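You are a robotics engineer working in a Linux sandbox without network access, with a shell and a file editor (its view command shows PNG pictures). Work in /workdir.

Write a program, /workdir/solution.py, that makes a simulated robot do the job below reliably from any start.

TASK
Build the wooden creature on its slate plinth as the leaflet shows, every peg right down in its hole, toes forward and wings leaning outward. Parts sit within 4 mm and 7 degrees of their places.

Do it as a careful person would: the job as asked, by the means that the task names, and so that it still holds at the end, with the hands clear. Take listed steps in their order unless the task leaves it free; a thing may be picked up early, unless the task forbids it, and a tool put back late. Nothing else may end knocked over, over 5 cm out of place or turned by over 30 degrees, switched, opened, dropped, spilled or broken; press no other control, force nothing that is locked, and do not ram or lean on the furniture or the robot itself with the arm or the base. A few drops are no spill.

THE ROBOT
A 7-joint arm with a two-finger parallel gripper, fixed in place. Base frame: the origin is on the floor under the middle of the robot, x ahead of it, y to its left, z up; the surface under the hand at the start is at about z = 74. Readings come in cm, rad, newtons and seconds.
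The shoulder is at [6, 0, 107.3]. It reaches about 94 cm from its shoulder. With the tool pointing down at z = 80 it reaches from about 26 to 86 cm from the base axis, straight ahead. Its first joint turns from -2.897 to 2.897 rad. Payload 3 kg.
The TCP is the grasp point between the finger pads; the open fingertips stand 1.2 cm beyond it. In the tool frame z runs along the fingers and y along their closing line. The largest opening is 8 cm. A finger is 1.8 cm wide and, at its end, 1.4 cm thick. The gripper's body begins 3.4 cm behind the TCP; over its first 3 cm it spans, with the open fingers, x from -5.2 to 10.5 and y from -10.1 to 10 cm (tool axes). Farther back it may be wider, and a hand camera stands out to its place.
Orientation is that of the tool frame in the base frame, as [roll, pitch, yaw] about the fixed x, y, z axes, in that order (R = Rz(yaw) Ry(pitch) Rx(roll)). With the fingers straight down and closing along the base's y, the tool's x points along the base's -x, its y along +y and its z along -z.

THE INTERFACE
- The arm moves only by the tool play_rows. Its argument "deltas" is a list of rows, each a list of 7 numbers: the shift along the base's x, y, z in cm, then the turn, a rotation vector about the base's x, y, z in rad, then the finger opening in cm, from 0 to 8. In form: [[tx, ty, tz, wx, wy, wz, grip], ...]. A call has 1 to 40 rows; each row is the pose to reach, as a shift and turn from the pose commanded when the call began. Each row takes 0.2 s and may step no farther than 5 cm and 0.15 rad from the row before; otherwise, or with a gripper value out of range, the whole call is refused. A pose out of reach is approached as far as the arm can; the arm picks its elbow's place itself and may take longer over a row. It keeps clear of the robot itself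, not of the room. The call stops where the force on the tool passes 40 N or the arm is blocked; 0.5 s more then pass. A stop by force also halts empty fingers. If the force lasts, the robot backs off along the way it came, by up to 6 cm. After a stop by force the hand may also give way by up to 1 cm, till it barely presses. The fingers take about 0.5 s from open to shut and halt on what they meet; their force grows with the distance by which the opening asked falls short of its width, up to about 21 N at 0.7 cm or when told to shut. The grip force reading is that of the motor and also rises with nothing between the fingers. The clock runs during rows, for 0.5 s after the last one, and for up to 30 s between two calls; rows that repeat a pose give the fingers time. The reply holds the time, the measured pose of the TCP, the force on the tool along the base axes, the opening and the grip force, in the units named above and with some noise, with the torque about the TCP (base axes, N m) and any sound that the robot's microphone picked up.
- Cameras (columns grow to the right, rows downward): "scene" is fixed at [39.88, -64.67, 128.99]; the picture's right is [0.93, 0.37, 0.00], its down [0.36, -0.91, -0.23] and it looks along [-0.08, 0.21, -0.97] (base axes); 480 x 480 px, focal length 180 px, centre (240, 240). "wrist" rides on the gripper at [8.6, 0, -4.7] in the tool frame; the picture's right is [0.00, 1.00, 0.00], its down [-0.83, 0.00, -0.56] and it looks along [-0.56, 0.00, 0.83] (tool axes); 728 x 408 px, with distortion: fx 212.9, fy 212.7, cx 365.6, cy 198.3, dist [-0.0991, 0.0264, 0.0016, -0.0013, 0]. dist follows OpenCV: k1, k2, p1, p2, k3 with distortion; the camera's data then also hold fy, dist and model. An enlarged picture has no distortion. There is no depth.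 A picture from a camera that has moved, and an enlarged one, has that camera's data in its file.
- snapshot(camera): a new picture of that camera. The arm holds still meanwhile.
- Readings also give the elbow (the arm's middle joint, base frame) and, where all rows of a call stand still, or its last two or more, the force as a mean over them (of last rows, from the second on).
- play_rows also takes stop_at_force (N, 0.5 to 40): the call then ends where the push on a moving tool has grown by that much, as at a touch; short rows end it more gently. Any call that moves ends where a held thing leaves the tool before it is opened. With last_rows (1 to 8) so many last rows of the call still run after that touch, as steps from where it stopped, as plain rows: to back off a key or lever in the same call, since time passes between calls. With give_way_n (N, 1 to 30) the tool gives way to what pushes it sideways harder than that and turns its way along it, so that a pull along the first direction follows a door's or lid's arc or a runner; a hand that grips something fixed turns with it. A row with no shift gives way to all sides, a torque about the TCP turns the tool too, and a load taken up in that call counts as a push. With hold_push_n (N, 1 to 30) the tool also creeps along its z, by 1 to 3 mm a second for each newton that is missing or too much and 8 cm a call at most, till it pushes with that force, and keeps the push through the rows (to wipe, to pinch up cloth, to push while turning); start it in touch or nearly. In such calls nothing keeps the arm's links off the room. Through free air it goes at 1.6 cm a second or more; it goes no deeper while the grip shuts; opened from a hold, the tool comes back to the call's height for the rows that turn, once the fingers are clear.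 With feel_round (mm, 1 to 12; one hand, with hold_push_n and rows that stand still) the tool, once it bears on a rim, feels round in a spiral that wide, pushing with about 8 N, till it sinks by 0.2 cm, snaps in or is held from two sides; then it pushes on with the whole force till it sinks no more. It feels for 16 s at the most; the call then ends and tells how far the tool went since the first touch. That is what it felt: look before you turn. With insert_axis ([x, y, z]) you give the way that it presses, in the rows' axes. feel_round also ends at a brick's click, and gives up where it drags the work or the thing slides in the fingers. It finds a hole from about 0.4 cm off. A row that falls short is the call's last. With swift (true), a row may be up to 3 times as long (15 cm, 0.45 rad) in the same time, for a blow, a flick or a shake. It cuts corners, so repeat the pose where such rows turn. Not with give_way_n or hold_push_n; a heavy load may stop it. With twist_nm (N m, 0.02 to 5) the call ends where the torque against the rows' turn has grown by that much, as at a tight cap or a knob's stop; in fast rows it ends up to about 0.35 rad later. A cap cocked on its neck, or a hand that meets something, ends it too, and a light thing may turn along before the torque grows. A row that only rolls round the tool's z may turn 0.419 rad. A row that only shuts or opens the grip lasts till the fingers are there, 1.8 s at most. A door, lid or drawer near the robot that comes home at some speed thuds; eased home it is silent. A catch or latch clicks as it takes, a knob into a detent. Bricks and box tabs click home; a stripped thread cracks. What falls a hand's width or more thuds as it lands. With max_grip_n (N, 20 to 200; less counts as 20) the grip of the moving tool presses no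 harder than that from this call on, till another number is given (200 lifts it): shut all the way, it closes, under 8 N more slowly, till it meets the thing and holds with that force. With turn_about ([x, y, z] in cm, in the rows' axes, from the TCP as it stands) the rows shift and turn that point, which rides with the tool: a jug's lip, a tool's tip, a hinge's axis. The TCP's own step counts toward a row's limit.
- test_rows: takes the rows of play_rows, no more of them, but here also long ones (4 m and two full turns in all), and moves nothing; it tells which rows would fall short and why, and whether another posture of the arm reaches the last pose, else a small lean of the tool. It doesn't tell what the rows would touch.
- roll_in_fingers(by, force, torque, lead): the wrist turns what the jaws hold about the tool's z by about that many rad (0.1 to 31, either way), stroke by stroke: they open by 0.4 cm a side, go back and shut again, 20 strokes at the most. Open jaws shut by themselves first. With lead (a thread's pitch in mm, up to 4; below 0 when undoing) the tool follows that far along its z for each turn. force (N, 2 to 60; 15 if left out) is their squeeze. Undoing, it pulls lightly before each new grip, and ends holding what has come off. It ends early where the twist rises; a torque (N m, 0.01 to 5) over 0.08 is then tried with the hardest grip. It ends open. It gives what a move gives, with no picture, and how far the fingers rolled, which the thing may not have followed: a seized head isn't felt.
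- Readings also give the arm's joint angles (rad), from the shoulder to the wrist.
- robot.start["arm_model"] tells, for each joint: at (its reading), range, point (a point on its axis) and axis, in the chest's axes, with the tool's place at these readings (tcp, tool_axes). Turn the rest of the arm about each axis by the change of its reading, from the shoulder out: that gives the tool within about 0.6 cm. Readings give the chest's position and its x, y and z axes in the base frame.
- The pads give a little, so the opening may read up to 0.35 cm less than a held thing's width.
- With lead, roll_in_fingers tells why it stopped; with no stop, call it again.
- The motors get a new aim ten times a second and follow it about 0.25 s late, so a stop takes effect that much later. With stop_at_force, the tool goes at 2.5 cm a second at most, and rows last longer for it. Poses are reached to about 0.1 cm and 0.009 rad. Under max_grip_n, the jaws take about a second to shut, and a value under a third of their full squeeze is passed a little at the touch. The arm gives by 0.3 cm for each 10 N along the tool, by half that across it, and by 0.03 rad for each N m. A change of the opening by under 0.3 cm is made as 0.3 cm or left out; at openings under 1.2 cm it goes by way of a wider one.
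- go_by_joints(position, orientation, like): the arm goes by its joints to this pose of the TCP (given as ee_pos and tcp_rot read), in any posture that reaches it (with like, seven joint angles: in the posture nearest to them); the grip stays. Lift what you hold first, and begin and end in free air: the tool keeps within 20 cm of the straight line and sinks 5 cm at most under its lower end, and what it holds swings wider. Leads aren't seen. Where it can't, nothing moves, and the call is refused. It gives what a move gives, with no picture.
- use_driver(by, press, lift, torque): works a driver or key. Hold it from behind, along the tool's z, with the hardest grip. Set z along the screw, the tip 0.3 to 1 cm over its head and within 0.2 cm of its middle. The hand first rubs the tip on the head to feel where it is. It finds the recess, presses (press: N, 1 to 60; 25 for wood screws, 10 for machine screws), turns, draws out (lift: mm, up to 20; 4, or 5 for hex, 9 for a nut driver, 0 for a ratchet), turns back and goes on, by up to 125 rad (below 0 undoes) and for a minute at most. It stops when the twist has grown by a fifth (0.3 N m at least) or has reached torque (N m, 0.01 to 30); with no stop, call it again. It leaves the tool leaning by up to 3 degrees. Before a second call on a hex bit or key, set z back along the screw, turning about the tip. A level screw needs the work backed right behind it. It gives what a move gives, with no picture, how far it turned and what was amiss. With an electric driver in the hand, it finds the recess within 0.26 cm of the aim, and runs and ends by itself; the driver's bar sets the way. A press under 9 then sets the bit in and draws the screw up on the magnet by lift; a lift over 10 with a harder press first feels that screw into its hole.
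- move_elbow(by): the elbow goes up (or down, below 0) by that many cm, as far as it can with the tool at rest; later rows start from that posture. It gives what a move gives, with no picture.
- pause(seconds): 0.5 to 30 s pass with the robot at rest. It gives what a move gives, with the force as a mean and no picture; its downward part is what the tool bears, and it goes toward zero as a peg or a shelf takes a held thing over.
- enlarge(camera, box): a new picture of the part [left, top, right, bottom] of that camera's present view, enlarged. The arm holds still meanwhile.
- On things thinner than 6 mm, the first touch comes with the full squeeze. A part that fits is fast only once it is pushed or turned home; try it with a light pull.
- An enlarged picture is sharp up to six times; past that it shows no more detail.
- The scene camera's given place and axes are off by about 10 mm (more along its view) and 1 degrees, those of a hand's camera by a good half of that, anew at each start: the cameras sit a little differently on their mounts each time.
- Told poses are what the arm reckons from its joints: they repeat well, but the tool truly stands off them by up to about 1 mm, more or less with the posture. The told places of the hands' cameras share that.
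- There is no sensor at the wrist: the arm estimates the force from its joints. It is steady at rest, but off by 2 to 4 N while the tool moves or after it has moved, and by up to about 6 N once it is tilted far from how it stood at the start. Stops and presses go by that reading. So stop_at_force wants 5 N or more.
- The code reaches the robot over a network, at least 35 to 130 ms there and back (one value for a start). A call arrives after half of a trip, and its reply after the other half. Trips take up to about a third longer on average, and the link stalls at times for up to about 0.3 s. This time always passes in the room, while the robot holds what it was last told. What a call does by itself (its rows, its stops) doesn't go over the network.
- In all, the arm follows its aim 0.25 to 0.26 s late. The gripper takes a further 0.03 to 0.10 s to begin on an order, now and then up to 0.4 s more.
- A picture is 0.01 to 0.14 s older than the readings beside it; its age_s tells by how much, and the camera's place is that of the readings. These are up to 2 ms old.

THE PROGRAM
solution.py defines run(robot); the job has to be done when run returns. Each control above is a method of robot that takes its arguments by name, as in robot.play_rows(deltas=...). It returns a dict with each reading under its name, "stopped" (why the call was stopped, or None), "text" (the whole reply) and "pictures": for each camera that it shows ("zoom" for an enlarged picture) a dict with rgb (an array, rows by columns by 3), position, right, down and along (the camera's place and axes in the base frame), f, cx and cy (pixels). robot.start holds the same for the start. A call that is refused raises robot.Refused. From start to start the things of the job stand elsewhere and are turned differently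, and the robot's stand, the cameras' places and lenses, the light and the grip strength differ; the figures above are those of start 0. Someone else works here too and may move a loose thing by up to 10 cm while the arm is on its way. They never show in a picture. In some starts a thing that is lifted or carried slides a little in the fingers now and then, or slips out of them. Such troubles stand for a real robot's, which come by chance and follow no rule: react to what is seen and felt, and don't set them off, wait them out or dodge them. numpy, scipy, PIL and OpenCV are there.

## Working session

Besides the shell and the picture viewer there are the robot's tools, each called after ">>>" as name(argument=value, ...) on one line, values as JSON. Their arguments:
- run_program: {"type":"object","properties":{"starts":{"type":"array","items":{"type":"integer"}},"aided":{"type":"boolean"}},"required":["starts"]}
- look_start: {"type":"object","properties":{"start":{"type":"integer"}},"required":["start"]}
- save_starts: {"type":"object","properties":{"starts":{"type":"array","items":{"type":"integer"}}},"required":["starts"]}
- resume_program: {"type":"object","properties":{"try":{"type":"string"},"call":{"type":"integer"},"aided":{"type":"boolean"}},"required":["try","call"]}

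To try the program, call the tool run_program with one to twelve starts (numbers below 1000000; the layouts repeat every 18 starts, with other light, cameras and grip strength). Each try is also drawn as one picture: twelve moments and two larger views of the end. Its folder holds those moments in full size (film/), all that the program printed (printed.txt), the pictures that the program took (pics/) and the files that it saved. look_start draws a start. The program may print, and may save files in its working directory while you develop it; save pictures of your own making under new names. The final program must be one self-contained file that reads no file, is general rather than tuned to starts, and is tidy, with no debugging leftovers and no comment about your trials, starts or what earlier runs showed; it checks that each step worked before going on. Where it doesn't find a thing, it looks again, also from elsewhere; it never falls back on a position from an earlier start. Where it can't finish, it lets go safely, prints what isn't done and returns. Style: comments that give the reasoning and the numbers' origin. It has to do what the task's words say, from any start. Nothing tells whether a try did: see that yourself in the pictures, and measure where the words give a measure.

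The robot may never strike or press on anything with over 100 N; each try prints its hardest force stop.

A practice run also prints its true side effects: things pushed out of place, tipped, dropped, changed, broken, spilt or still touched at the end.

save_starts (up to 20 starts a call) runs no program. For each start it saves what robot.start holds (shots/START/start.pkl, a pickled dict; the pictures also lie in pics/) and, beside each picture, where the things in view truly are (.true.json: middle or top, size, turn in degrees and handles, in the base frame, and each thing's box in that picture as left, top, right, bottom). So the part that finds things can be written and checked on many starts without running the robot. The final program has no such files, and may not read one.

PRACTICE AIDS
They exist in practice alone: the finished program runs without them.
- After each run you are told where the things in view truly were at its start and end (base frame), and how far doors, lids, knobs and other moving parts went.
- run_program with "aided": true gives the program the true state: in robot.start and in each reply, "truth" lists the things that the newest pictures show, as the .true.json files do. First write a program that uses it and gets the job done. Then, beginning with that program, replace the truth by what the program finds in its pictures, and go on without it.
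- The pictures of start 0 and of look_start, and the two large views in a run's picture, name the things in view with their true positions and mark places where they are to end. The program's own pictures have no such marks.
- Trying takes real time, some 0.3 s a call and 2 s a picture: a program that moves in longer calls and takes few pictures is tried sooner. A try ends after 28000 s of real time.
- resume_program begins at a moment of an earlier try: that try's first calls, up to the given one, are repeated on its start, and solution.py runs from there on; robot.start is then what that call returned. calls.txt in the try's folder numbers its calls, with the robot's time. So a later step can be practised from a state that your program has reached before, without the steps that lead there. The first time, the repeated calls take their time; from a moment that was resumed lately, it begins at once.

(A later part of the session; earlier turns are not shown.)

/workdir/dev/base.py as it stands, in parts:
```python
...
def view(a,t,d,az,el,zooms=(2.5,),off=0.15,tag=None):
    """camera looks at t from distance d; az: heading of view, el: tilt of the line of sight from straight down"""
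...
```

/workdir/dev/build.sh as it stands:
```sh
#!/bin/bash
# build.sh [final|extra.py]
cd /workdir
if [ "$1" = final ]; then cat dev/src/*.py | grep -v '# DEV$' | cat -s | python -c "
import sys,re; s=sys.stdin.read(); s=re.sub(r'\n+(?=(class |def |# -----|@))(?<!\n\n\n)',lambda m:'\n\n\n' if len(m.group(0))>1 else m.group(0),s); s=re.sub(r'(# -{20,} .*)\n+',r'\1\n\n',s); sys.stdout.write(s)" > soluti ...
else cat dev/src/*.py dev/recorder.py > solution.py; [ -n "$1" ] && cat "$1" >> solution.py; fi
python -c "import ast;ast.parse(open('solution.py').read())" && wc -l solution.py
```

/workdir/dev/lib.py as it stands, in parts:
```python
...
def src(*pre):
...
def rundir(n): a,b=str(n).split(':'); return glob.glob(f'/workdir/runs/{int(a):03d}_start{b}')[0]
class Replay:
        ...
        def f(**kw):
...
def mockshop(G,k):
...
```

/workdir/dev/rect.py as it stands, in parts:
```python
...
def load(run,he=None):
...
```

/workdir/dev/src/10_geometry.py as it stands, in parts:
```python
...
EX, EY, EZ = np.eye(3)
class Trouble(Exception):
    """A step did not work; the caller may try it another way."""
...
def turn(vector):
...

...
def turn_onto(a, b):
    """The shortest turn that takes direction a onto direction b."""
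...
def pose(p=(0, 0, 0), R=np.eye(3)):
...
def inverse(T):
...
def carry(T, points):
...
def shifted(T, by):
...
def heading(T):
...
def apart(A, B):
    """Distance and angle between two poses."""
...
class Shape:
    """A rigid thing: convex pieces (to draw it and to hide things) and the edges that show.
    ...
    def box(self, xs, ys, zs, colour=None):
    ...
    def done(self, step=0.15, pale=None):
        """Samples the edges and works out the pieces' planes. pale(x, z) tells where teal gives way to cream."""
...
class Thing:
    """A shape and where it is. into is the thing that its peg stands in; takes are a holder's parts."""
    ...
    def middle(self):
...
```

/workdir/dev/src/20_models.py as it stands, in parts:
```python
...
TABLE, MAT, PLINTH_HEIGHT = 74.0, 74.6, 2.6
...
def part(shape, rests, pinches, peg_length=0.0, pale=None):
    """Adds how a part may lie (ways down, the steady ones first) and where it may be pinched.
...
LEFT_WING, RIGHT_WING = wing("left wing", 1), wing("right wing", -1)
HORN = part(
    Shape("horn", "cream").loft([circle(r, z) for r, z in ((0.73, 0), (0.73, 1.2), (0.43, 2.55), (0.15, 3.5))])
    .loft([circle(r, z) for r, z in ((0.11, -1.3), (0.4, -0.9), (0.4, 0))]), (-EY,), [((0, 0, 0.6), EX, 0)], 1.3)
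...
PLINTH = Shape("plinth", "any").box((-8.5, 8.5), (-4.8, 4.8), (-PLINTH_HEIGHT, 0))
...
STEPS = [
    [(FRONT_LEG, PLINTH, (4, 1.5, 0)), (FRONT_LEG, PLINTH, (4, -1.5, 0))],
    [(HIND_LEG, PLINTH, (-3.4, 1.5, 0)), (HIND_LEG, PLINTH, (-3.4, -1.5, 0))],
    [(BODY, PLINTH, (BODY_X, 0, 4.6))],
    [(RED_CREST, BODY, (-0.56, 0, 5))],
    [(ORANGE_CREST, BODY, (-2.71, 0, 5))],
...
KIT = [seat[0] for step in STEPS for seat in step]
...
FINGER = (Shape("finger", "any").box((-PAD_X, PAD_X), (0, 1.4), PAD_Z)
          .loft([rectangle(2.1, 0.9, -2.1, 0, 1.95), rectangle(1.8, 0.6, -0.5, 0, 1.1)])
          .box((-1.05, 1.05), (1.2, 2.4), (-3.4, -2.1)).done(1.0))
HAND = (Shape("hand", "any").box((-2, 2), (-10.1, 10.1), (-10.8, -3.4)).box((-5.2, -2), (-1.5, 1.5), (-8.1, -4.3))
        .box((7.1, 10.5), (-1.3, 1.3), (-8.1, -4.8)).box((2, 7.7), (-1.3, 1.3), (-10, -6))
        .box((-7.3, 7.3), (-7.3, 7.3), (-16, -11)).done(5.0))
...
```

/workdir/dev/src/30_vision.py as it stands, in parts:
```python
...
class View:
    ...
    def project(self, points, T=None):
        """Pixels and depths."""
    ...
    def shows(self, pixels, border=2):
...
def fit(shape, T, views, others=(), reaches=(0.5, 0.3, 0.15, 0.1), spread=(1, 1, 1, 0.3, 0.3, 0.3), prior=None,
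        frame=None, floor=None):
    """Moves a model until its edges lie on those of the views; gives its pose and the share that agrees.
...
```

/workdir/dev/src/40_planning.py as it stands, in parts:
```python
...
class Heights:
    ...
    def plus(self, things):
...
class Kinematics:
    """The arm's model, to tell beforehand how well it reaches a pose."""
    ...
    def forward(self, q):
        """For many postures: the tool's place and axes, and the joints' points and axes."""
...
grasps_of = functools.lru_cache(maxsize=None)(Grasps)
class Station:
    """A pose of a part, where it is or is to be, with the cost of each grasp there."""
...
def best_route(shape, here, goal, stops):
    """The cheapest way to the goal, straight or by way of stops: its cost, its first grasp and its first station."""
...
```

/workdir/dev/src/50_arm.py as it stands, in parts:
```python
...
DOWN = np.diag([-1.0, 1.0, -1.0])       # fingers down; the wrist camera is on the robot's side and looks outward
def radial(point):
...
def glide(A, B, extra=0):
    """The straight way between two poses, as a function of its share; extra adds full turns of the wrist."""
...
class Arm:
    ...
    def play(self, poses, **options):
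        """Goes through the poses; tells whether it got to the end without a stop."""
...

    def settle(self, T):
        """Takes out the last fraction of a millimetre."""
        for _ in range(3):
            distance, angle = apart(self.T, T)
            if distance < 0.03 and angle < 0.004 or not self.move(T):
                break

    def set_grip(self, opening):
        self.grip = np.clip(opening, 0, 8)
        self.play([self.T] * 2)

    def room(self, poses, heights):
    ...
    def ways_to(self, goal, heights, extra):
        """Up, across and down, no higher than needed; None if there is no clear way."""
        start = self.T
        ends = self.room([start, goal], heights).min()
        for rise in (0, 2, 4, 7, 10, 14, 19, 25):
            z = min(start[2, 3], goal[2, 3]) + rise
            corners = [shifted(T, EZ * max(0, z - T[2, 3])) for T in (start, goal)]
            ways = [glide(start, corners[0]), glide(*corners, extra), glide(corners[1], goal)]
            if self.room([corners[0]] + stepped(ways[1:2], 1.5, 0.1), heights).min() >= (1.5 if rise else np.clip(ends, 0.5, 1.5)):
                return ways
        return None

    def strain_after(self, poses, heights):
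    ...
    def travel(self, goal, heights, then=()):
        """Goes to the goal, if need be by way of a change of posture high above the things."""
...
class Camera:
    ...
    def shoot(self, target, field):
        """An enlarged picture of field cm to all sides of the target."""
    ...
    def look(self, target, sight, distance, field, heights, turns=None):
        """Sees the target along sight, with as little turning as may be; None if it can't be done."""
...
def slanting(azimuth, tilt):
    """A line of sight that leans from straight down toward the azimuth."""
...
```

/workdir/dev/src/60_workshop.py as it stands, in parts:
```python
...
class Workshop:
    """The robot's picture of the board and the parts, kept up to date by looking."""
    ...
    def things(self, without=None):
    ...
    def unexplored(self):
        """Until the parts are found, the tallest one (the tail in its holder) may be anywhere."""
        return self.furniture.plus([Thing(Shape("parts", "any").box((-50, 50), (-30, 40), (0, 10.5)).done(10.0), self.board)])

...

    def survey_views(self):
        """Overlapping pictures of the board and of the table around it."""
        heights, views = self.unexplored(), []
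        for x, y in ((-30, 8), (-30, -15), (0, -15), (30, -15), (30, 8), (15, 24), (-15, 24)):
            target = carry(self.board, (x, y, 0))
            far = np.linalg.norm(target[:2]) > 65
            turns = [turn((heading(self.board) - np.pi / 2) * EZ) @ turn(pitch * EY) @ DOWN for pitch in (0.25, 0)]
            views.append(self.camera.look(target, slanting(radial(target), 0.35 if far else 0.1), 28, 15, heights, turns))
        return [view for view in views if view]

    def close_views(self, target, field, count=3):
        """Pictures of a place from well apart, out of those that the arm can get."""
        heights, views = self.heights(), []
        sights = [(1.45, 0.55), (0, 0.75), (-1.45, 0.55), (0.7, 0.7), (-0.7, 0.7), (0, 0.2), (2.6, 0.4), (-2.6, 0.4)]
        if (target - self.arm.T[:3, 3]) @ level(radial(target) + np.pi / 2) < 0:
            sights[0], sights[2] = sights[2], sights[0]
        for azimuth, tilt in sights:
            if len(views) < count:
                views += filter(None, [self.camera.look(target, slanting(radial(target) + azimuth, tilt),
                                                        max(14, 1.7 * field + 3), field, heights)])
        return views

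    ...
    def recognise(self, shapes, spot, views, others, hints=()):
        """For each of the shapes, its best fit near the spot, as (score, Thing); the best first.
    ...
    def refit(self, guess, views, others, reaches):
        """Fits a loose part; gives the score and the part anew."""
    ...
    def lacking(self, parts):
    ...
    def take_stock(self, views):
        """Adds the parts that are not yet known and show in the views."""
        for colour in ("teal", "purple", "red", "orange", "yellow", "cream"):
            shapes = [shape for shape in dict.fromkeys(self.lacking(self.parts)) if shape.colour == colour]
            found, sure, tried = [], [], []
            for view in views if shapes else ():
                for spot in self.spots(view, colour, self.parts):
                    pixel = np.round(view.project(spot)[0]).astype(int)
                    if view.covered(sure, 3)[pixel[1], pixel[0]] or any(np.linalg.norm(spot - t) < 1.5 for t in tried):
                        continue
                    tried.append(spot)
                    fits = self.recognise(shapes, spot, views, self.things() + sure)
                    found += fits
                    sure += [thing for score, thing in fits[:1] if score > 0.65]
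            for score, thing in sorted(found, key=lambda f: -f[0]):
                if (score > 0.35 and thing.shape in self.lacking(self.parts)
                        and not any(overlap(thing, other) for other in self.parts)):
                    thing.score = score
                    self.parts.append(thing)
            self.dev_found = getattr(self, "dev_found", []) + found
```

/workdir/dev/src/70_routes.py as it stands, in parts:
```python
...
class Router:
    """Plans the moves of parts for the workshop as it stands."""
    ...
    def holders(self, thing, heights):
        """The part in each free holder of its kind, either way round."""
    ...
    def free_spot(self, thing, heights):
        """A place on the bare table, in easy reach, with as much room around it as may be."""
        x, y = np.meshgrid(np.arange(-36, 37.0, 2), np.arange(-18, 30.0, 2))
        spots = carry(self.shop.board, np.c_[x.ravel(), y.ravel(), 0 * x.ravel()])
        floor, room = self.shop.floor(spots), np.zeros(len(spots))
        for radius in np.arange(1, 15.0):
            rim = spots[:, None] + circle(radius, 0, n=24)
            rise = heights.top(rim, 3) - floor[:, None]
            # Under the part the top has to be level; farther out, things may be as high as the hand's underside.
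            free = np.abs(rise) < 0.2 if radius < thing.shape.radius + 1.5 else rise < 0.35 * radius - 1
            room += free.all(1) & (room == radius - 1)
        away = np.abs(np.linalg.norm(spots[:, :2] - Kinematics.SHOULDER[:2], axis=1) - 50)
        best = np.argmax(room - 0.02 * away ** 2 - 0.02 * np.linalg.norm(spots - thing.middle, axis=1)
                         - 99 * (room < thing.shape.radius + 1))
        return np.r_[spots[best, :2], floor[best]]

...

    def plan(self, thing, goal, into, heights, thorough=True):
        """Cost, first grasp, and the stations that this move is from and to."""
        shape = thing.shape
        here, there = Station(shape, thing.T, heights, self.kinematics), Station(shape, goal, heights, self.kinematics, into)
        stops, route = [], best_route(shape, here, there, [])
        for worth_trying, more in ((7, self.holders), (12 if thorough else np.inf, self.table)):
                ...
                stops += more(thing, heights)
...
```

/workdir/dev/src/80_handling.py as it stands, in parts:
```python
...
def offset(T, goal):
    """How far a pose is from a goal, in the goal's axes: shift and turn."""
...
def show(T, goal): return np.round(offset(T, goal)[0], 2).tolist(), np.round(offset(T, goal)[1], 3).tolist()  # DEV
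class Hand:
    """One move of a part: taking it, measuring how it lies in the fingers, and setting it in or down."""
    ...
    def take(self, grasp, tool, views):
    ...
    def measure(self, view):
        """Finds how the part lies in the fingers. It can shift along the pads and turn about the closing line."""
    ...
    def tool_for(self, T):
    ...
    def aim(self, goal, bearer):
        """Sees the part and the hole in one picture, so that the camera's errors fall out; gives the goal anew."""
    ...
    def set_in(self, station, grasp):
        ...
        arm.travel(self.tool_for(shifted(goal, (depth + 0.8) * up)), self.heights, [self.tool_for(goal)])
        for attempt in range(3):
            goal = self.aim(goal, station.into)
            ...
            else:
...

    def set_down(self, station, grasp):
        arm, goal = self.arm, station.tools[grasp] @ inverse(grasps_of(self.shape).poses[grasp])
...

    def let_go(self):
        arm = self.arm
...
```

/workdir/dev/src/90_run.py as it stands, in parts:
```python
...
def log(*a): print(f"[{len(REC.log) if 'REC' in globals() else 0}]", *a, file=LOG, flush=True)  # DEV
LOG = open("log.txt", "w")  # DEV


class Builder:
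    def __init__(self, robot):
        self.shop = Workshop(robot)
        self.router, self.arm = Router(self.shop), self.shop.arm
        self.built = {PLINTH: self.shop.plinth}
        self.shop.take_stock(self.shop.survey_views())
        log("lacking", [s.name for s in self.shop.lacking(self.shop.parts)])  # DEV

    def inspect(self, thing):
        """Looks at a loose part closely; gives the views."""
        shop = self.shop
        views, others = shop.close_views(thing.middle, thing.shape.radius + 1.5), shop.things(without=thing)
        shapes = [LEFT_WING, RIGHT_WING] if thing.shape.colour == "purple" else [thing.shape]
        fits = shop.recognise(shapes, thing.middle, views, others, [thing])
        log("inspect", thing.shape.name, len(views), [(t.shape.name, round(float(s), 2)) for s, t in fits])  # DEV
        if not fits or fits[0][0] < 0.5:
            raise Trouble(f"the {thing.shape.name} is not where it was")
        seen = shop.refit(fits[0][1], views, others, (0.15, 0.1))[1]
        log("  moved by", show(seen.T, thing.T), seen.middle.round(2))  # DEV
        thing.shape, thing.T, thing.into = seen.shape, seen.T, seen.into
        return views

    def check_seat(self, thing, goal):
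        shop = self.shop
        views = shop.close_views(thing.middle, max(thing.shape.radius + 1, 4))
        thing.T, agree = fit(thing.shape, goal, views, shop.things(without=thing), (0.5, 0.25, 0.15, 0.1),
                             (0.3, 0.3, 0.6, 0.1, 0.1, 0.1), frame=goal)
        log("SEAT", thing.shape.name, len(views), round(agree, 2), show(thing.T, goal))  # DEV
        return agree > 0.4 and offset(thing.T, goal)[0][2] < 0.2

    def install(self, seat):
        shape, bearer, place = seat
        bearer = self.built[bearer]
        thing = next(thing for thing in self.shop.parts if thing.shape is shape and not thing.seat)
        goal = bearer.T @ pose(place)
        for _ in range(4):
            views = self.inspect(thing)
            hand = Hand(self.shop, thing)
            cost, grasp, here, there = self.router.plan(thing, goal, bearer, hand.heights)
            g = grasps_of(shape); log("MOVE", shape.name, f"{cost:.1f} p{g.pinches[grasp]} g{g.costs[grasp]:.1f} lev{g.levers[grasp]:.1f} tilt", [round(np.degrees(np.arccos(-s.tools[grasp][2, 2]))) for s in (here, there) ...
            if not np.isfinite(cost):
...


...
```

```bash
cd /workdir/dev && python - <<'E'
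p='src/50_arm.py'; s=open(p).read()
a=s.index("    def settle(self, T):"); b=s.index("    def set_grip")
s=s[:a]+'''    def settle(self, T, point=(0, 0, 0)):
        """Brings a point of the tool to where T puts it. The joints stick within about 0.5 mm of their aim."""
        for _ in range(4):
            miss = carry(T, point) - carry(self.T, point)
            if apart(self.T, T)[1] > 0.012:
                self.move(T)
            elif np.linalg.norm(miss) > 0.04:
                self.move(shifted(self.T, 0.75 * miss))

'''+s[b:]
s=s.replace('''            ways = [glide(start, corners[0]), glide(*corners, extra), glide(corners[1], goal)]
''','''            ways = [glide(start, corners[0]), glide(*corners, extra), glide(corners[1], goal)]
            # A long way leads above all loose parts (7 cm), for one may have been moved since it was seen.
            if ways[1].length > 15 and min(carry(T, hanging)[:, 2].min() for T in corners) < MAT + 7.5:
                continue
''')
s=s.replace('''        ends = self.room([start, goal], heights).min()
''','''        ends = self.room([start, goal], heights).min()
        hanging = np.vstack([HAND.corners, FINGER.corners] + [carry(load.T, load.shape.corners) for load in [self.load] if load])
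''')
s=s.replace("for rise in (0, 2, 4, 7, 10, 14, 19, 25):","for rise in (0, 2, 4, 6, 8, 10, 13, 16, 19, 22, 26, 30):")
open(p,'w').write(s)

p='src/60_workshop.py'; s=open(p).read()
a=s.index("    def survey_views(self):"); b=s.index("    def close_views")
s=s[:a]+'''    def wide_views(self, targets, azimuth=0.0):
        """A picture of 15 cm to all sides of each target."""
        heights, views = self.unexplored(), []
        for target in targets:
            tilt = 0.45 if azimuth else 0.35 if np.linalg.norm(target[:2]) > 65 else 0.1
            turns = [turn((heading(self.board) - np.pi / 2) * EZ) @ turn(pitch * EY) @ DOWN for pitch in (0.25, 0)]
            sight = slanting(radial(target) + azimuth, tilt)
            views.append(self.camera.look(target, sight, 28, 15, heights, turns) or self.camera.look(target, sight, 28, 15, heights))
        return [view for view in views if view]

    def survey_views(self, azimuth=0.0):
        """Overlapping pictures of the board and of the table around it."""
        return self.wide_views(carry(self.board, [(x, y, 0) for x, y in (
            (-30, 8), (-30, -15), (0, -15), (30, -15), (30, 8), (15, 24), (-15, 24))]), azimuth)

'''+s[b:]
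s=s.replace('''        return self.furniture.plus([Thing(Shape("parts", "any").box((-50, 50), (-30, 40), (0, 10.5)).done(10.0), self.board)])''','''        return self.heights().plus([Thing(Shape("parts", "any").box((-50, 50), (-30, 40), (0, 10.5)).done(10.0), self.board)])''')
s=s.replace('''                    thing.score = score
''','''                    thing.score = score  # DEV
''').replace('''            self.dev_found = getattr(self, "dev_found", []) + found
''','''            self.dev_found = getattr(self, "dev_found", []) + found  # DEV

    def update(self, views):
        """Forgets the loose parts that the views don't find in their places, and adds those that they do show."""
        for thing in [thing for thing in self.parts if not thing.seat]:
            showing = [view for view in views if view.shows(view.project(carry(thing.T, thing.shape.corners))[0]).all()]
            if showing and self.refit(thing, showing, self.things(without=thing), (0.2, 0.15))[0] < 0.45:
                log("  forgets", thing.shape.name, thing.middle.round(1))  # DEV
                self.parts.remove(thing)
        self.take_stock(views)

    def search(self, near=None):
        """Looks for parts that are lacking: around a place, then all over, then all over from the sides."""
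        if near is not None:
            spot = np.r_[near[:2], MAT]
            self.update([view for azimuth in (1.4, -1.4) for view in self.wide_views([spot], azimuth)])
        for azimuth in (0, 1.3, -1.3):
            if self.lacking(self.parts):
                self.update(self.survey_views(azimuth))
        log("searched, lacking", [s.name for s in self.lacking(self.parts)])  # DEV
''')
open(p,'w').write(s)

p='src/70_routes.py'; s=open(p).read()
s=s.replace("- 99 * (room < thing.shape.radius + 1))","- 99 * ((room < thing.shape.radius + 1) | (floor > MAT)))")
a=s.index("    def plan(self")
s=s[:a]+'''    def plan(self, thing, goal, bearer, heights):
        """The cost of the part's way to the goal, its first grasp, and the stations that this move is from and to."""
        shape = thing.shape
        here, there = Station(shape, thing.T, heights, self.kinematics), Station(shape, goal, heights, self.kinematics, bearer)
        stops, route = [], best_route(shape, here, there, [])
        # A move costs 3 at the very least, so stops are worth working out only if the way so far is dear.
        for worth_trying, more in ((7, self.holders), (10, self.table)):
            if route[0] > worth_trying and np.isfinite(here.costs.min() + there.costs.min()):
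                stops += more(thing, heights)
                route = best_route(shape, here, there, stops)
        return (*route[:2], here, route[2])

    def first_of(self, seats, loose):
        """Of the open seats of a step, as (shape, goal, bearer), the number of the one to fill first, and its part."""
        parts = [thing for thing in loose if any(thing.shape is shape for shape, _, _ in seats)]
        if len(parts) == len(seats) == 1:
            return 0, parts[0]
        heights, starts = self.shop.heights(), {}
        for thing in parts:
            around = self.shop.heights(without=thing)
            here = Station(thing.shape, thing.T, around, self.kinematics)
            starts[thing] = here, self.holders(thing, around) if abs(thing.T[2, 2]) < 0.9 and thing.shape is not HORN else []

        def costs(seat, before):
            shape, goal, bearer = seat
            there = Station(shape, goal, heights.plus([Thing(*other[:2]) for other in before]), self.kinematics, bearer)
            ease = min(there.costs.min(), 20)       # what is left to tell seats apart if the table has to be used
            return {thing: min(best_route(shape, here, there, stops)[0], 12 + 3 * ease + min(here.costs.min(), 5))
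                    for thing, (here, stops) in starts.items() if thing.shape is shape}

        options = []
        for k, seat in enumerate(seats):
            second = costs(seats[1 - k], [seat]) if len(seats) == 2 else {}
            options += [(cost + min([c for other, c in second.items() if other is not thing], default=0), k, thing)
                        for thing, cost in costs(seat, []).items()]
        return min(options, key=lambda option: option[0])[1:]
'''
open(p,'w').write(s)

p='src/80_handling.py'; s=open(p).read()
a=s.index("        for attempt in range(3):"); b=s.index("    def set_down")
s=s[:a]+'''        for spiral in (3, 5, 9):
            goal = self.aim(goal, station.into)
            tip = carry(arm.load.T, (0, 0, -depth))
            arm.move(self.tool_for(shifted(goal, (depth + 0.3) * up)), 0.3)
            arm.settle(self.tool_for(shifted(goal, (depth + 0.3) * up)), tip)
            log("  over hole", show(arm.T @ arm.load.T, goal), arm.force)  # DEV
            # It takes some 6 N for a peg's chamfer to lead the arm aside.
            arm.move(shifted(arm.T, -(offset(arm.T @ arm.load.T, goal)[0][2] + 0.05) * up), 0.1, stop_at_force=10)
            log("  down", show(arm.T @ arm.load.T, goal), arm.force, (arm.stopped or "")[:30])  # DEV
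            if offset(arm.T @ arm.load.T, goal)[0][2] > 0.15:
                arm.play([arm.T] * 2, hold_push_n=8, feel_round=spiral, insert_axis=(-up).tolist())
                log("  felt", show(arm.T @ arm.load.T, goal), arm.force, (arm.stopped or "")[:300])  # DEV
            self.measure(self.camera.shoot(carry(goal, self.shape.middle), self.shape.radius + 1))
            log("  seen", show(self.thing.T, goal))  # DEV
            if offset(self.thing.T, goal)[0][2] < 0.4 * depth:
                self.thing.into = station.into
                return self.let_go()
            arm.move(shifted(arm.T, 0.6 * up), 0.3)
            arm.move(self.tool_for(shifted(goal, (depth + 0.8) * up)), 0.3)
        raise Trouble(f"the {self.shape.name} does not go into its hole")

'''+s[b:]
s=s.replace('''    def let_go(self):''','''    def put_away(self, spot):
        """Lowers the part onto a free spot just as it is held."""
        arm = self.arm
        R = turn((radial(spot) - radial(arm.T[:3, 3])) * EZ) @ turn_onto(arm.T[:3, 2], -EZ) @ arm.T[:3, :3]
        drop = max(1.4, -carry(pose(R=R) @ arm.load.T, self.shape.corners)[:, 2].min())
        arm.travel(pose(spot + (drop + 3) * EZ, R), self.heights)
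        arm.move(pose(spot + drop * EZ, R), 0.2, stop_at_force=5)
        self.thing.T = arm.T @ arm.load.T
        self.let_go()

    def let_go(self):''')
open(p,'w').write(s)

p='src/90_run.py'; s=open(p).read()
a=s.index("class Builder:")
s=s[:a]+'''class Builder:
    def __init__(self, shop):
        self.shop, self.arm, self.router = shop, shop.arm, Router(shop)
        self.hand = None

    def open_seats(self):
        """What is left to do, step by step."""
        filled = [thing.seat for thing in self.shop.parts]
        return [left for left in ([seat for seat in step if seat not in filled] for step in STEPS) if left]

    def goal(self, seat):
        """The seat's part, its pose there, and what bears it."""
        shape, bearer, place = seat
        bearer = next(thing for thing in self.shop.things() if thing.shape is bearer and (thing.seat or bearer is PLINTH))
        return shape, bearer.T @ pose(place), bearer

    def inspect(self, thing):
        """Looks at a loose part closely; gives the views."""
        shop = self.shop
        views, others = shop.close_views(thing.middle, thing.shape.radius + 1.5), shop.things(without=thing)
        wings = [LEFT_WING, RIGHT_WING]
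        shapes = [shape for shape in wings if shape in shop.lacking([t for t in shop.parts if t.seat])] if thing.shape in wings else [thing.shape]
        fits = shop.recognise(shapes, thing.middle, views, others, [thing])
        log("inspect", thing.shape.name, len(views), [(t.shape.name, round(float(s), 2)) for s, t in fits])  # DEV
        if not fits or fits[0][0] < 0.5:
            shop.parts.remove(thing)
            raise Trouble(f"the {thing.shape.name} is not where it was")
        seen = shop.refit(fits[0][1], views, others, (0.15, 0.1))[1]
        log("  moved by", show(seen.T, thing.T), seen.middle.round(2))  # DEV
        if seen.shape is not thing.shape:       # from afar the wings may be taken for one another
            shop.parts = [other for other in shop.parts if other.shape is not seen.shape]
        thing.shape, thing.T, thing.into = seen.shape, seen.T, seen.into
        return views

    def check_seat(self, thing, seat):
        """Measures how a part sits, with the hand away; it counts as built in if it is right down."""
        shop, goal = self.shop, self.goal(seat)[1]
        if thing.shape is HORN:
            goal = pose(goal[:3, 3], turn_onto(thing.T[:3, 2], goal[:3, 2]) @ thing.T[:3, :3])
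        views = shop.close_views(carry(goal, thing.shape.middle), max(thing.shape.radius + 1, 4))
        thing.T, agree = max((fit(thing.shape, start, views, shop.things(without=thing), (0.4, 0.25, 0.15, 0.1),
                                  (0.3, 0.3, 0.6, 0.1, 0.1, 0.1), frame=start) for start in (goal, thing.T)), key=lambda f: f[1])
        log("SEAT", thing.shape.name, len(views), round(agree, 2), show(thing.T, goal))  # DEV
        shift, lean = offset(thing.T, goal)
        thing.seat = seat if agree > 0.4 and shift[2] < 0.2 and np.linalg.norm(lean[:2]) < 0.1 else None

    def install(self, thing, seat):
        """Takes the part to its seat, in as many moves as it needs."""
        for _ in range(4):
            views = self.inspect(thing)
            shape, goal, bearer = self.goal(seat)
            if thing.shape is not shape:
                return
            self.hand = hand = Hand(self.shop, thing)
            cost, grasp, here, there = self.router.plan(thing, goal, bearer, hand.heights)
            g = grasps_of(shape); log("MOVE", shape.name, f"{cost:.1f} p{g.pinches[grasp]} g{g.costs[grasp]:.1f} lev{g.levers[grasp]:.1f} tilt", [round(np.degrees(np.arccos(-s.tools[grasp][2, 2]))) for s in (here, there)], f"c{here.costs[grasp]:.1f}/{there.costs[grasp]:.1f} ->", there.into.shape.name if there.into else "table")  # DEV
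            if not np.isfinite(cost):
                raise Trouble(f"there is no way to take the {shape.name} to its seat")
            hand.take(grasp, here.tools[grasp], views)
            (hand.set_in if there.into else hand.set_down)(there, grasp)
            if there.into is bearer:
                return self.check_seat(thing, seat)

    def free_hand(self):
        """Puts down what the fingers still hold and withdraws them."""
        arm, hand, self.hand = self.arm, self.hand, None
        if hand is None:
            return
        if arm.load and arm.opening > hand.width - 0.4:
            arm.move(shifted(arm.T, 2 * EZ), 0.3, stop_at_force=20)
            hand.put_away(self.router.free_spot(hand.thing, hand.heights))
            return
        if arm.load:
            hand.thing.T, arm.load = shifted(pose(arm.T[:3, 3]), (MAT - arm.T[2, 3]) * EZ), None
        if arm.grip == 0:
            arm.set_grip(arm.opening + 1)
        arm.move(arm.T @ pose((0, 0, -3)), 0.4, stop_at_force=15)

    def build(self):
        self.shop.search()
        for _ in range(len(KIT) + 25):
            if not self.open_seats():
                return
            seats, thing = self.open_seats()[0], None
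            try:
                if any(shape in self.shop.lacking(self.shop.parts) for shape, _, _ in seats):
                    self.shop.search()
                loose = [thing for thing in self.shop.parts if not thing.seat and any(thing.shape is s[0] for s in seats)]
                if not loose:
                    return
                k, thing = self.router.first_of([self.goal(seat) for seat in seats], loose)
                self.install(thing, seats[k])
                self.hand = None
            except Trouble as trouble:
                log("TROUBLE", trouble)  # DEV
                TROUBLES.append(str(trouble))  # DEV
                if len(TROUBLES) > 5: return  # DEV
                self.free_hand()
                self.shop.search(thing.middle if thing else None)


TROUBLES = []  # DEV
def run(robot):
    builder = Builder(Workshop(robot))
    builder.build()
    print("left", [seat[0].name for step in builder.open_seats() for seat in step], TROUBLES)  # DEV
'''
open(p,'w').write(s)
E
sed -i 's/^LOG = open("log.txt", "w")/LOG = open("log.txt", "w") if "OFFLINE" not in globals() else sys.stdout/' src/90_run.py; sed -i 's/    g={}/    g={"OFFLINE":1}/' lib.py; ./build.sh
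cat > rt2.py <<'E'
from lib import *
import time
G=src(); globals().update(G)
for k in sys.argv[1:]:
    w=mockshop(G,int(k)); B=Builder(w); R=B.router
    while B.open_seats():
        seats=B.open_seats()[0]; t=time.time()
        loose=[p for p in w.parts if not p.seat and any(p.shape is s[0] for s in seats)]
        if not loose: print(k,'missing',seats[0][0].name); w.parts.append(Thing(*B.goal(seats[0])[:2])); w.parts[-1].seat=seats[0]; continue
        i,thing=R.first_of([B.goal(s) for s in seats],loose); shape,goal,bearer=B.goal(seats[i]); out=[]; worst=0
        for move in range(4):
            cost,g,here,there=R.plan(thing,goal,bearer,w.heights(thing)); worst=max(worst,cost)
            if not np.isfinite(cost): out.append(f'NONE here {np.isfinite(here.costs).sum()} there {np.isfinite(there.costs).sum()}'); break
            gr=grasps_of(shape); tilt=lambda s:round(np.degrees(np.arccos(-s.tools[g][2,2])))
            out.append(f"{cost:.1f} p{gr.pinches[g]} g{gr.costs[g]:.1f} l{gr.levers[g]:.1f} t{tilt(here)}/{tilt(there)} c{here.costs[g]:.1f}/{there.costs[g]:.1f} {there.into.shape.name if there.into else 'table'}")
            thing.T,thing.into=there.tools[g]@inverse(gr.poses[g]),there.into
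            if there.into is bearer: break
        thing.T,thing.seat,thing.into=goal,seats[i],None
        if worst>4.5: print(k,shape.name,i,' | '.join(out),f'{time.time()-t:.0f}s',flush=True)
E
python rt2.py 3
```

```text
1828 solution.py
3 front leg 1 11.7 p0 g0.7 l1.0 t8/7 c0.2/0.2 table | 8.1 p0 g0.8 l1.1 t30/60 c0.6/0.8 holder | 2.9 p1 g0.2 l0.2 t0/0 c0.1/0.1 plinth 21s
3 front leg 0 6.7 p0 g0.8 l1.1 t31/60 c1.2/1.7 plinth 1s
3 left wing 0 14.4 p2 g2.7 l1.0 t24/24 c1.2/0.3 table | 7.7 p3 g1.9 l0.1 t6/83 c1.0/2.3 body 11s
3 right wing 0 6.7 p3 g1.8 l1.9 t37/60 c0.8/0.8 body 1s
3 horn 1 11.5 p0 g1.3 l1.1 t14/16 c0.5/0.5 table | 6.6 p0 g1.0 l0.9 t10/83 c1.0/1.7 head 29s
3 horn 0 6.4 p0 g0.8 l0.8 t5/90 c0.4/2.4 head 3s
```

>>> run_program(starts=[3])

```text
start 3: the program ran to its end; ended at 806 s after 599 calls; force stops 0; side effects: model tail is still touched; model low crest is still touched; picture: runs/014_start3/film.png
truly, at the start (base frame, cm): slim front leg middle [67.7, -4.1, 75.3], turned 49.0 degrees; slim front leg middle [70.9, 30.9, 75.3], turned 29.0 degrees; big hind leg middle [74.8, 9.9, 78.0], turned -25.0 degrees; big hind leg middle [80.1, -15.8, 78.0], turned -43.0 degrees; creature body middle [56.0, -13.6, 77.1], turned -90.0 degrees; creature neck middle [70.7, 23.5, 75.8], turned -2.0 degrees; plumed tail middle [75.0, -8.8, 79.7], turned -90.0 degrees; red crest middle [65.0, -25.1, 77.1], turned -90.0 degrees; orange crest middle [56.0, -25.6, 76.6], turned -90.0 degrees; left wing middle [76.0, -2.6, 74.9], turned -138.0 degrees; right wing middle [64.1, 34.8, 75.7], turned 0.0 degrees; yellow ruff middle [56.0, 32.5, 75.9], turned -90.0 degrees; creature head middle [44.1, 33.5, 75.7], turned -77.0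 degrees; cream horn middle [60.8, 27.7, 75.3], turned -61.0 degrees; cream horn middle [74.0, 47.3, 74.7], turned -58.0 degrees; slate plinth middle [58.5, 7.0, 75.9], turned -90.0 degrees
truly, at the end (base frame, cm): slim front leg middle [57.1, 10.9, 79.5], turned -90.0 degrees; big hind leg middle [57.0, 3.4, 79.5], turned -91.0 degrees; creature body middle [58.6, 6.4, 84.6], turned -91.0 degrees; creature neck middle [58.7, 11.0, 89.1], turned -91.0 degrees; plumed tail middle [58.3, -1.7, 89.7], turned -91.0 degrees; left wing middle [76.0, -2.6, 74.9], turned -138.0 degrees; right wing middle [64.1, 34.8, 75.7], turned 0.0 degrees; yellow ruff middle [56.0, 32.5, 75.9], turned -90.0 degrees; creature head middle [44.1, 33.5, 75.7], turned -77.0 degrees; model parts board middle [66.0, 7.0, 75.2], turned -90.0 degrees; creature leaflet middle [93.5, 12.0, 87.3], turned -90.0 degrees; slate plinth middle [58.5, 7.0, 75.9], turned -90.0 degrees; blue postcard pack middle [96.2, -36.0, 75.1], turned -93.0 degrees
left ['left wing', 'right wing', 'ruff', 'head', 'horn', 'horn'] ['the fingers met something on their way to the left wing', 'the fingers met something on their way to the left wing', 'the fingers met something on their way to the left wing', 'the fingers met something on their way to the left wing', 'the fingers met something on their way to the left wing', 'the fingers met something on their way to the left wing']
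calls 600 pictures 153 wall 880 cpu 128
```

```bash
cd /workdir/runs/014_start3; grep -v "in hand [01].[089]\|opened\|at grasp\|moved by" log.txt | cut -c1-170 | tail -120
```

```text
[75]   bearer 0.98 ([0.06, 0.01, 0.03], [0.001, -0.001, 0.001])
[80]   over hole ([-0.04, 0.02, 1.46], [0.0, -0.001, -0.005]) [ 1.2 -2.4  0. ]
[81]   down ([0.01, 0.01, 0.01], [0.001, -0.001, -0.004]) [ 1.  -1.4 -0.4] 
[82]   seen ([0.0, 0.02, 0.01], [-0.0, 0.001, -0.001])
[93] SEAT front leg 3 0.96 ([-0.01, 0.01, -0.0], [-0.01, 0.005, 0.009])
[102] inspect front leg 3 [('front leg', 0.94)]
[102] MOVE front leg 12.0 p0 g0.8 lev1.0 tilt [7, 7] c0.2/0.2 -> table
[106]   before grasp 0.93 ([-0.04, 0.01, -0.02], [0.0, -0.001, -0.003])
[113]   shut 2.29 2.37 [-0.2 -1.1 -1.3]
[119]   laid ([0.02, -0.04, 0.03], [0.004, 0.001, -0.0]) [-0.2  0.3  0. ] None
[130] inspect front leg 3 [('front leg', 0.88)]
[130] MOVE front leg 8.3 p0 g0.7 lev1.0 tilt [23, 68] c0.5/1.1 -> holder
[135]   before grasp 0.85 ([-0.01, 0.04, 0.08], [0.001, 0.011, -0.01])
[142]   shut 2.3 2.37 [ 0.2 -0.6 -0.2]
[147]   bearer 1.0 ([0.08, 0.02, 0.0], [0.0, -0.0, 0.001])
[152]   over hole ([0.06, 0.05, 1.4], [-0.001, -0.003, -0.006]) [ 2.8  1.3 -1.3]
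[153]   down ([-0.05, 0.0, 0.11], [0.001, -0.002, -0.006]) [1.8 1.  1.4] 
[154]   seen ([-0.03, -0.02, 0.11], [-0.003, -0.003, -0.01])
[165] inspect front leg 3 [('front leg', 0.94)]
[165] MOVE front leg 3.0 p0 g0.4 lev0.0 tilt [2, 2] c0.1/0.1 -> plinth
[169]   before grasp 0.94 ([-0.02, 0.04, 0.0], [0.0, -0.0, -0.004])
[176]   shut 2.29 2.37 [-0.3 -0.9 -2.4]
[181]   bearer 1.0 ([0.04, 0.06, -0.04], [-0.0, 0.0, 0.001])
[186]   over hole ([0.0, -0.02, 1.53], [-0.002, 0.003, -0.005]) [ 0.1 -1.3 -2.2]
[187]   down ([-0.03, -0.04, 0.0], [-0.002, 0.003, -0.003]) [-0.3 -1.5  0.3] 
[188]   seen ([-0.02, -0.08, 0.02], [-0.008, 0.003, -0.003])
[199] SEAT front leg 3 0.97 ([0.04, 0.08, 0.03], [-0.0, -0.003, -0.0])
[208] inspect hind leg 3 [('hind leg', 0.79)]
[208] MOVE hind leg 3.0 p2 g0.2 lev0.2 tilt [0, 0] c0.2/0.1 -> plinth
[212]   before grasp 0.98 ([-0.02, 0.04, -0.0], [-0.003, -0.002, 0.001])
[215]   shut 1.37 1.4 [ 0.1 -1.2 -1.4]
[220]   bearer 0.99 ([-0.08, 0.07, -0.01], [-0.001, -0.001, 0.0])
[222]   over hole ([-0.03, -0.02, 1.5], [-0.0, -0.003, 0.0]) [ 0.1 -0.5 -1.5]
[223]   down ([0.01, -0.01, 0.0], [-0.0, -0.003, 0.0]) [-0.1 -0.9 -0.1] 
[224]   seen ([0.05, -0.02, 0.04], [0.0, -0.013, 0.001])
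[235] SEAT hind leg 3 0.82 ([-0.03, 0.08, 0.01], [0.007, -0.006, -0.001])
[244] inspect hind leg 3 [('hind leg', 0.94)]
[244] MOVE hind leg 3.7 p3 g1.0 lev0.0 tilt [0, 0] c0.1/0.1 -> plinth
[248]   before grasp 0.95 ([-0.03, 0.04, 0.01], [-0.001, 0.002, 0.005])
[255]   shut 1.51 1.6 [-1.  -1.5 -1.5]
[260]   bearer 1.0 ([0.02, 0.03, 0.01], [-0.0, -0.001, -0.0])
[261]   over hole ([0.03, -0.0, 1.53], [0.001, -0.0, 0.001]) [-0.5 -1.2 -2.7]
[262]   down ([-0.02, -0.04, -0.01], [-0.0, -0.0, 0.001]) [-0.1 -0.9  0.2] 
[263]   seen ([-0.04, 0.02, -0.0], [0.006, 0.003, -0.001])
[274] SEAT hind leg 3 0.93 ([0.05, 0.01, 0.0], [0.001, -0.001, 0.0])
[283] inspect body 3 [('body', 0.91)]
[283] MOVE body 2.9 p0 g0.2 lev0.1 tilt [0, 0] c0.1/0.1 -> plinth
[287]   before grasp 0.99 ([-0.03, -0.04, 0.03], [-0.003, -0.008, -0.002])
[294]   shut 5.6 5.6 [-0.4  0.3 -1.5]
[299]   bearer 0.96 ([0.0, -0.01, 0.02], [-0.0, 0.001, 0.0])
[302]   over hole ([0.02, 0.01, 1.42], [0.006, 0.002, 0.001]) [-1.1 -0.9 -2.3]
[303]   down ([0.0, -0.06, 0.85], [0.006, 0.002, -0.001]) [-0.5 -1.9 -2.6] stopped in row 11: the force o
[304]   felt ([-0.08, -0.09, 0.04], [0.001, 0.006, 0.013]) [-3.4 -5.   5.7] 
[305]   seen ([-0.05, -0.08, 0.04], [-0.0, 0.002, 0.012])
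[316] SEAT body 3 0.93 ([-0.09, -0.05, -0.02], [-0.007, -0.0, 0.006])
[325] inspect red crest 3 [('red crest', 0.81)]
[325] MOVE red crest 3.1 p0 g0.3 lev0.1 tilt [1, 0] c0.1/0.1 -> body
[329]   before grasp 0.95 ([-0.04, -0.01, -0.01], [0.007, -0.003, -0.008])
[334]   shut 0.65 0.68 [-1.4 -2.3 -0.2]
[339]   bearer 1.0 ([-0.03, -0.01, 0.03], [0.001, -0.001, 0.0])
[344]   over hole ([-0.02, 0.0, 2.08], [-0.004, -0.0, -0.005]) [-0.8 -0.9 -1.4]
[345]   down ([-0.01, -0.0, 0.05], [-0.006, -0.0, -0.005]) [-1.1 -0.7  1.1] 
[346]   seen ([-0.03, -0.01, -0.0], [-0.004, -0.005, -0.006])
[357] SEAT red crest 3 0.75 ([-0.04, -0.01, 0.05], [0.004, -0.016, 0.016])
[366] inspect orange crest 3 [('orange crest', 0.91)]
[366] MOVE orange crest 3.4 p0 g0.3 lev0.1 tilt [1, 0] c0.2/0.4 -> body
[370]   before grasp 0.96 ([-0.05, -0.02, -0.01], [0.006, -0.003, -0.001])
[373]   shut 0.67 0.68 [-0.7 -1.8 -0.6]
[378]   bearer 0.97 ([-0.01, -0.01, 0.02], [0.0, -0.003, -0.001])
[383]   over hole ([-0.0, 0.02, 2.12], [-0.0, 0.0, -0.0]) [ 0.2 -0.2 -0.7]
[384]   down ([-0.04, -0.0, -0.0], [-0.0, 0.0, -0.0]) [-1.2 -1.5  1.4] 
[385]   seen ([-0.02, 0.01, -0.0], [0.0, -0.005, -0.001])
[396] SEAT orange crest 3 0.81 ([-0.07, 0.01, 0.04], [-0.004, -0.016, 0.013])
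[405] inspect tail 3 [('tail', 0.87)]
[405] MOVE tail 4.2 p0 g0.7 lev0.4 tilt [30, 30] c0.4/0.4 -> body
[409]   before grasp 0.95 ([-0.04, 0.02, 0.0], [0.001, -0.008, 0.002])
[413]   shut 1.13 1.2 [ 0.2  0.5 -0.7]
[418]   bearer 1.0 ([-0.01, -0.0, 0.01], [0.0, 0.0, 0.001])
[422]   over hole ([-0.01, -0.0, 2.06], [-0.002, 0.004, -0.001]) [-0.9  0.2 -2.6]
[423]   down ([0.01, 0.0, 0.08], [-0.002, 0.004, -0.001]) [ 0.3  0.2 -0.8] 
[424]   seen ([-0.02, 0.0, 0.07], [-0.003, 0.004, 0.001])
[435] SEAT tail 3 0.87 ([-0.0, 0.03, 0.08], [0.002, -0.011, 0.003])
[444] inspect neck 3 [('neck', 0.97)]
[444] MOVE neck 5.1 p0 g0.5 lev0.4 tilt [22, 67] c1.1/0.9 -> body
[448]   before grasp 0.97 ([-0.11, 0.01, 0.01], [-0.003, 0.004, 0.0])
[455]   shut 0.94 1.0 [-1.2 -1.  -0.7]
[460]   bearer 0.9 ([0.04, -0.0, 0.02], [0.001, -0.0, -0.003])
[462]   over hole ([-0.02, -0.02, 2.13], [0.004, 0.001, 0.003]) [ 0.9 -0.6  0.3]
[463]   down ([-0.05, -0.03, -0.0], [0.002, -0.0, -0.0]) [ 0.8 -1.1  1.6] 
[464]   seen ([-0.06, -0.04, -0.01], [0.002, 0.002, 0.001])
[475] SEAT neck 3 0.91 ([-0.02, 0.03, 0.07], [0.007, 0.009, -0.007])
[484] inspect left wing 3 [('left wing', 0.91), ('right wing', 0.63)]
[484] MOVE left wing 13.9 p2 g1.8 lev0.8 tilt [25, 24] c1.2/0.5 -> table
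[488]   before grasp 0.99 ([0.01, -0.01, -0.08], [0.005, -0.009, 0.002])
[490] TROUBLE the fingers met something on their way to the left wing
[497] searched, lacking []
[506] inspect left wing 3 [('left wing', 0.92), ('right wing', 0.65)]
[506] MOVE left wing 13.9 p2 g1.8 lev0.8 tilt [24, 24] c1.2/0.5 -> table
[510]   before grasp 0.99 ([-0.01, -0.01, -0.06], [0.005, -0.006, 0.006])
[512] TROUBLE the fingers met something on their way to the left wing
[519] searched, lacking []
[528] inspect left wing 3 [('left wing', 0.94), ('right wing', 0.63)]
[528] MOVE left wing 14.5 p2 g2.7 lev1.0 tilt [24, 24] c1.2/0.3 -> table
[532]   before grasp 0.99 ([-0.0, -0.02, -0.11], [0.004, -0.001, 0.0])
[534] TROUBLE the fingers met something on their way to the left wing
[541] searched, lacking []
[550] inspect left wing 3 [('left wing', 0.91), ('right wing', 0.63)]
[550] MOVE left wing 13.9 p2 g1.8 lev0.8 tilt [24, 24] c1.2/0.5 -> table
[554]   before grasp 0.99 ([0.01, -0.01, -0.06], [0.007, -0.004, 0.005])
[556] TROUBLE the fingers met something on their way to the left wing
[563] searched, lacking []
[572] inspect left wing 3 [('left wing', 0.91), ('right wing', 0.67)]
[572] MOVE left wing 14.5 p2 g2.7 lev1.0 tilt [24, 24] c1.2/0.3 -> table
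[576]   before grasp 1.0 ([-0.05, -0.02, -0.06], [0.005, 0.0, 0.0])
[578] TROUBLE the fingers met something on their way to the left wing
[585] searched, lacking []
[594] inspect left wing 3 [('left wing', 0.92), ('right wing', 0.65)]
[594] MOVE left wing 14.5 p2 g2.7 lev1.0 tilt [24, 24] c1.2/0.3 -> table
[598]   before grasp 0.99 ([-0.01, -0.02, -0.06], [0.005, -0.0, 0.001])
[600] TROUBLE the fingers met something on their way to the left wing
```

```bash
cd /workdir/runs/014_start3; ls film; python -c "
import cv2
im=cv2.imread('film.png'); cv2.imwrite('/workdir/dev/t.png',im[600:])"; cd /workdir/dev; python calls.py 14:3 594 600; grep -n "joint angles" /dev/null; python - <<'E'
from lib import *
L=pickle.load(open(rundir('14:3')+'/rec.pkl','rb')); r=L[-1][2]; print(r['text'][:900])
G=src(); globals().update(G); k=Kinematics(L[0][2]); print(k.forward(np.array([r['joint angles']]))[2])
E
```

```text
00_0s.png
01_28s.png
02_70s.png
03_109s.png
04_149s.png
05_191s.png
06_241s.png
07_304s.png
08_385s.png
09_531s.png
10_660s.png
11_806s.png
594 2  [0. 0. 0.] [0. 0. 0.] err [-0.01 -0.01  0.  ] [-0.     0.    -0.002] F [-1.4, -0.1, -1.2] op 3.22 
595 test_rows
596 26  [-4.51  8.5  -4.18] [-0.479  0.233  2.307] err [ 0.05 -0.02 -0.03] [0.006 0.003 0.005] F [-0.6, -1.2, -1.8] op 3.22 
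597 enlarge
598 2 {'stop_at_force': 7} [ 0.22 -0.3  -0.88] [ 0.001 -0.007 -0.003] err [ 0.04  0.04 -0.02] [ 0.005 -0.     0.002] F [0.0, -0.5, -1.5] op 3.22 
599 7 {'stop_at_force': 7} [ 0.51 -0.65 -1.8 ] [-0.005  0.    -0.002] err [0.49 0.08 1.1 ] [-0.003 -0.017 -0.   ] F [0.0, -0.3, -2.0] op 3.22 stopped in row 7: the arm was 
t: 805.8
ee_pos: [79.71, -3.16, 77.53]
tcp_rot: [-3.131, -0.438, -0.845]
wrist_force: [0.0, -0.3, -2.0]
ft_torque: [-0.08, -0.07, -0.11]
opening: 3.22
gripper_force: 0.2
joint angles: [-0.38, 0.981, 0.452, 1.508, -1.19, 0.681, -1.52]
elbow: [35.5, -7.9, 118.7]
joints allow a turn about the tool's z of: [4.712, -2.094]
the forearm leant on something, up to 42 N
chest position: [0.0, -0.01, 107.29]
chest axes: [[1.0, 0.0, 0.0001], [0.0, 1.0, 0.0], [-0.0001, 0.0, 1.0]]
hardest press of base, trunk or arm so far: 43 N
stops so far: 6
stopped in row 7: the arm was blocked (forearm on something outside); the commanded pose is now the measured one
[[[  6.01   -0.01  107.29 ]
  [  6.01   -0.01  107.29 ]
  [ 30.4    -9.757 124.866]
  [ 35.562  -7.938 118.699]
  [ 67.471  -2.904  96.351]
  [ 67.471  -2.904  96.351]
  [ 76.835  -0.058  86.557]]]
```

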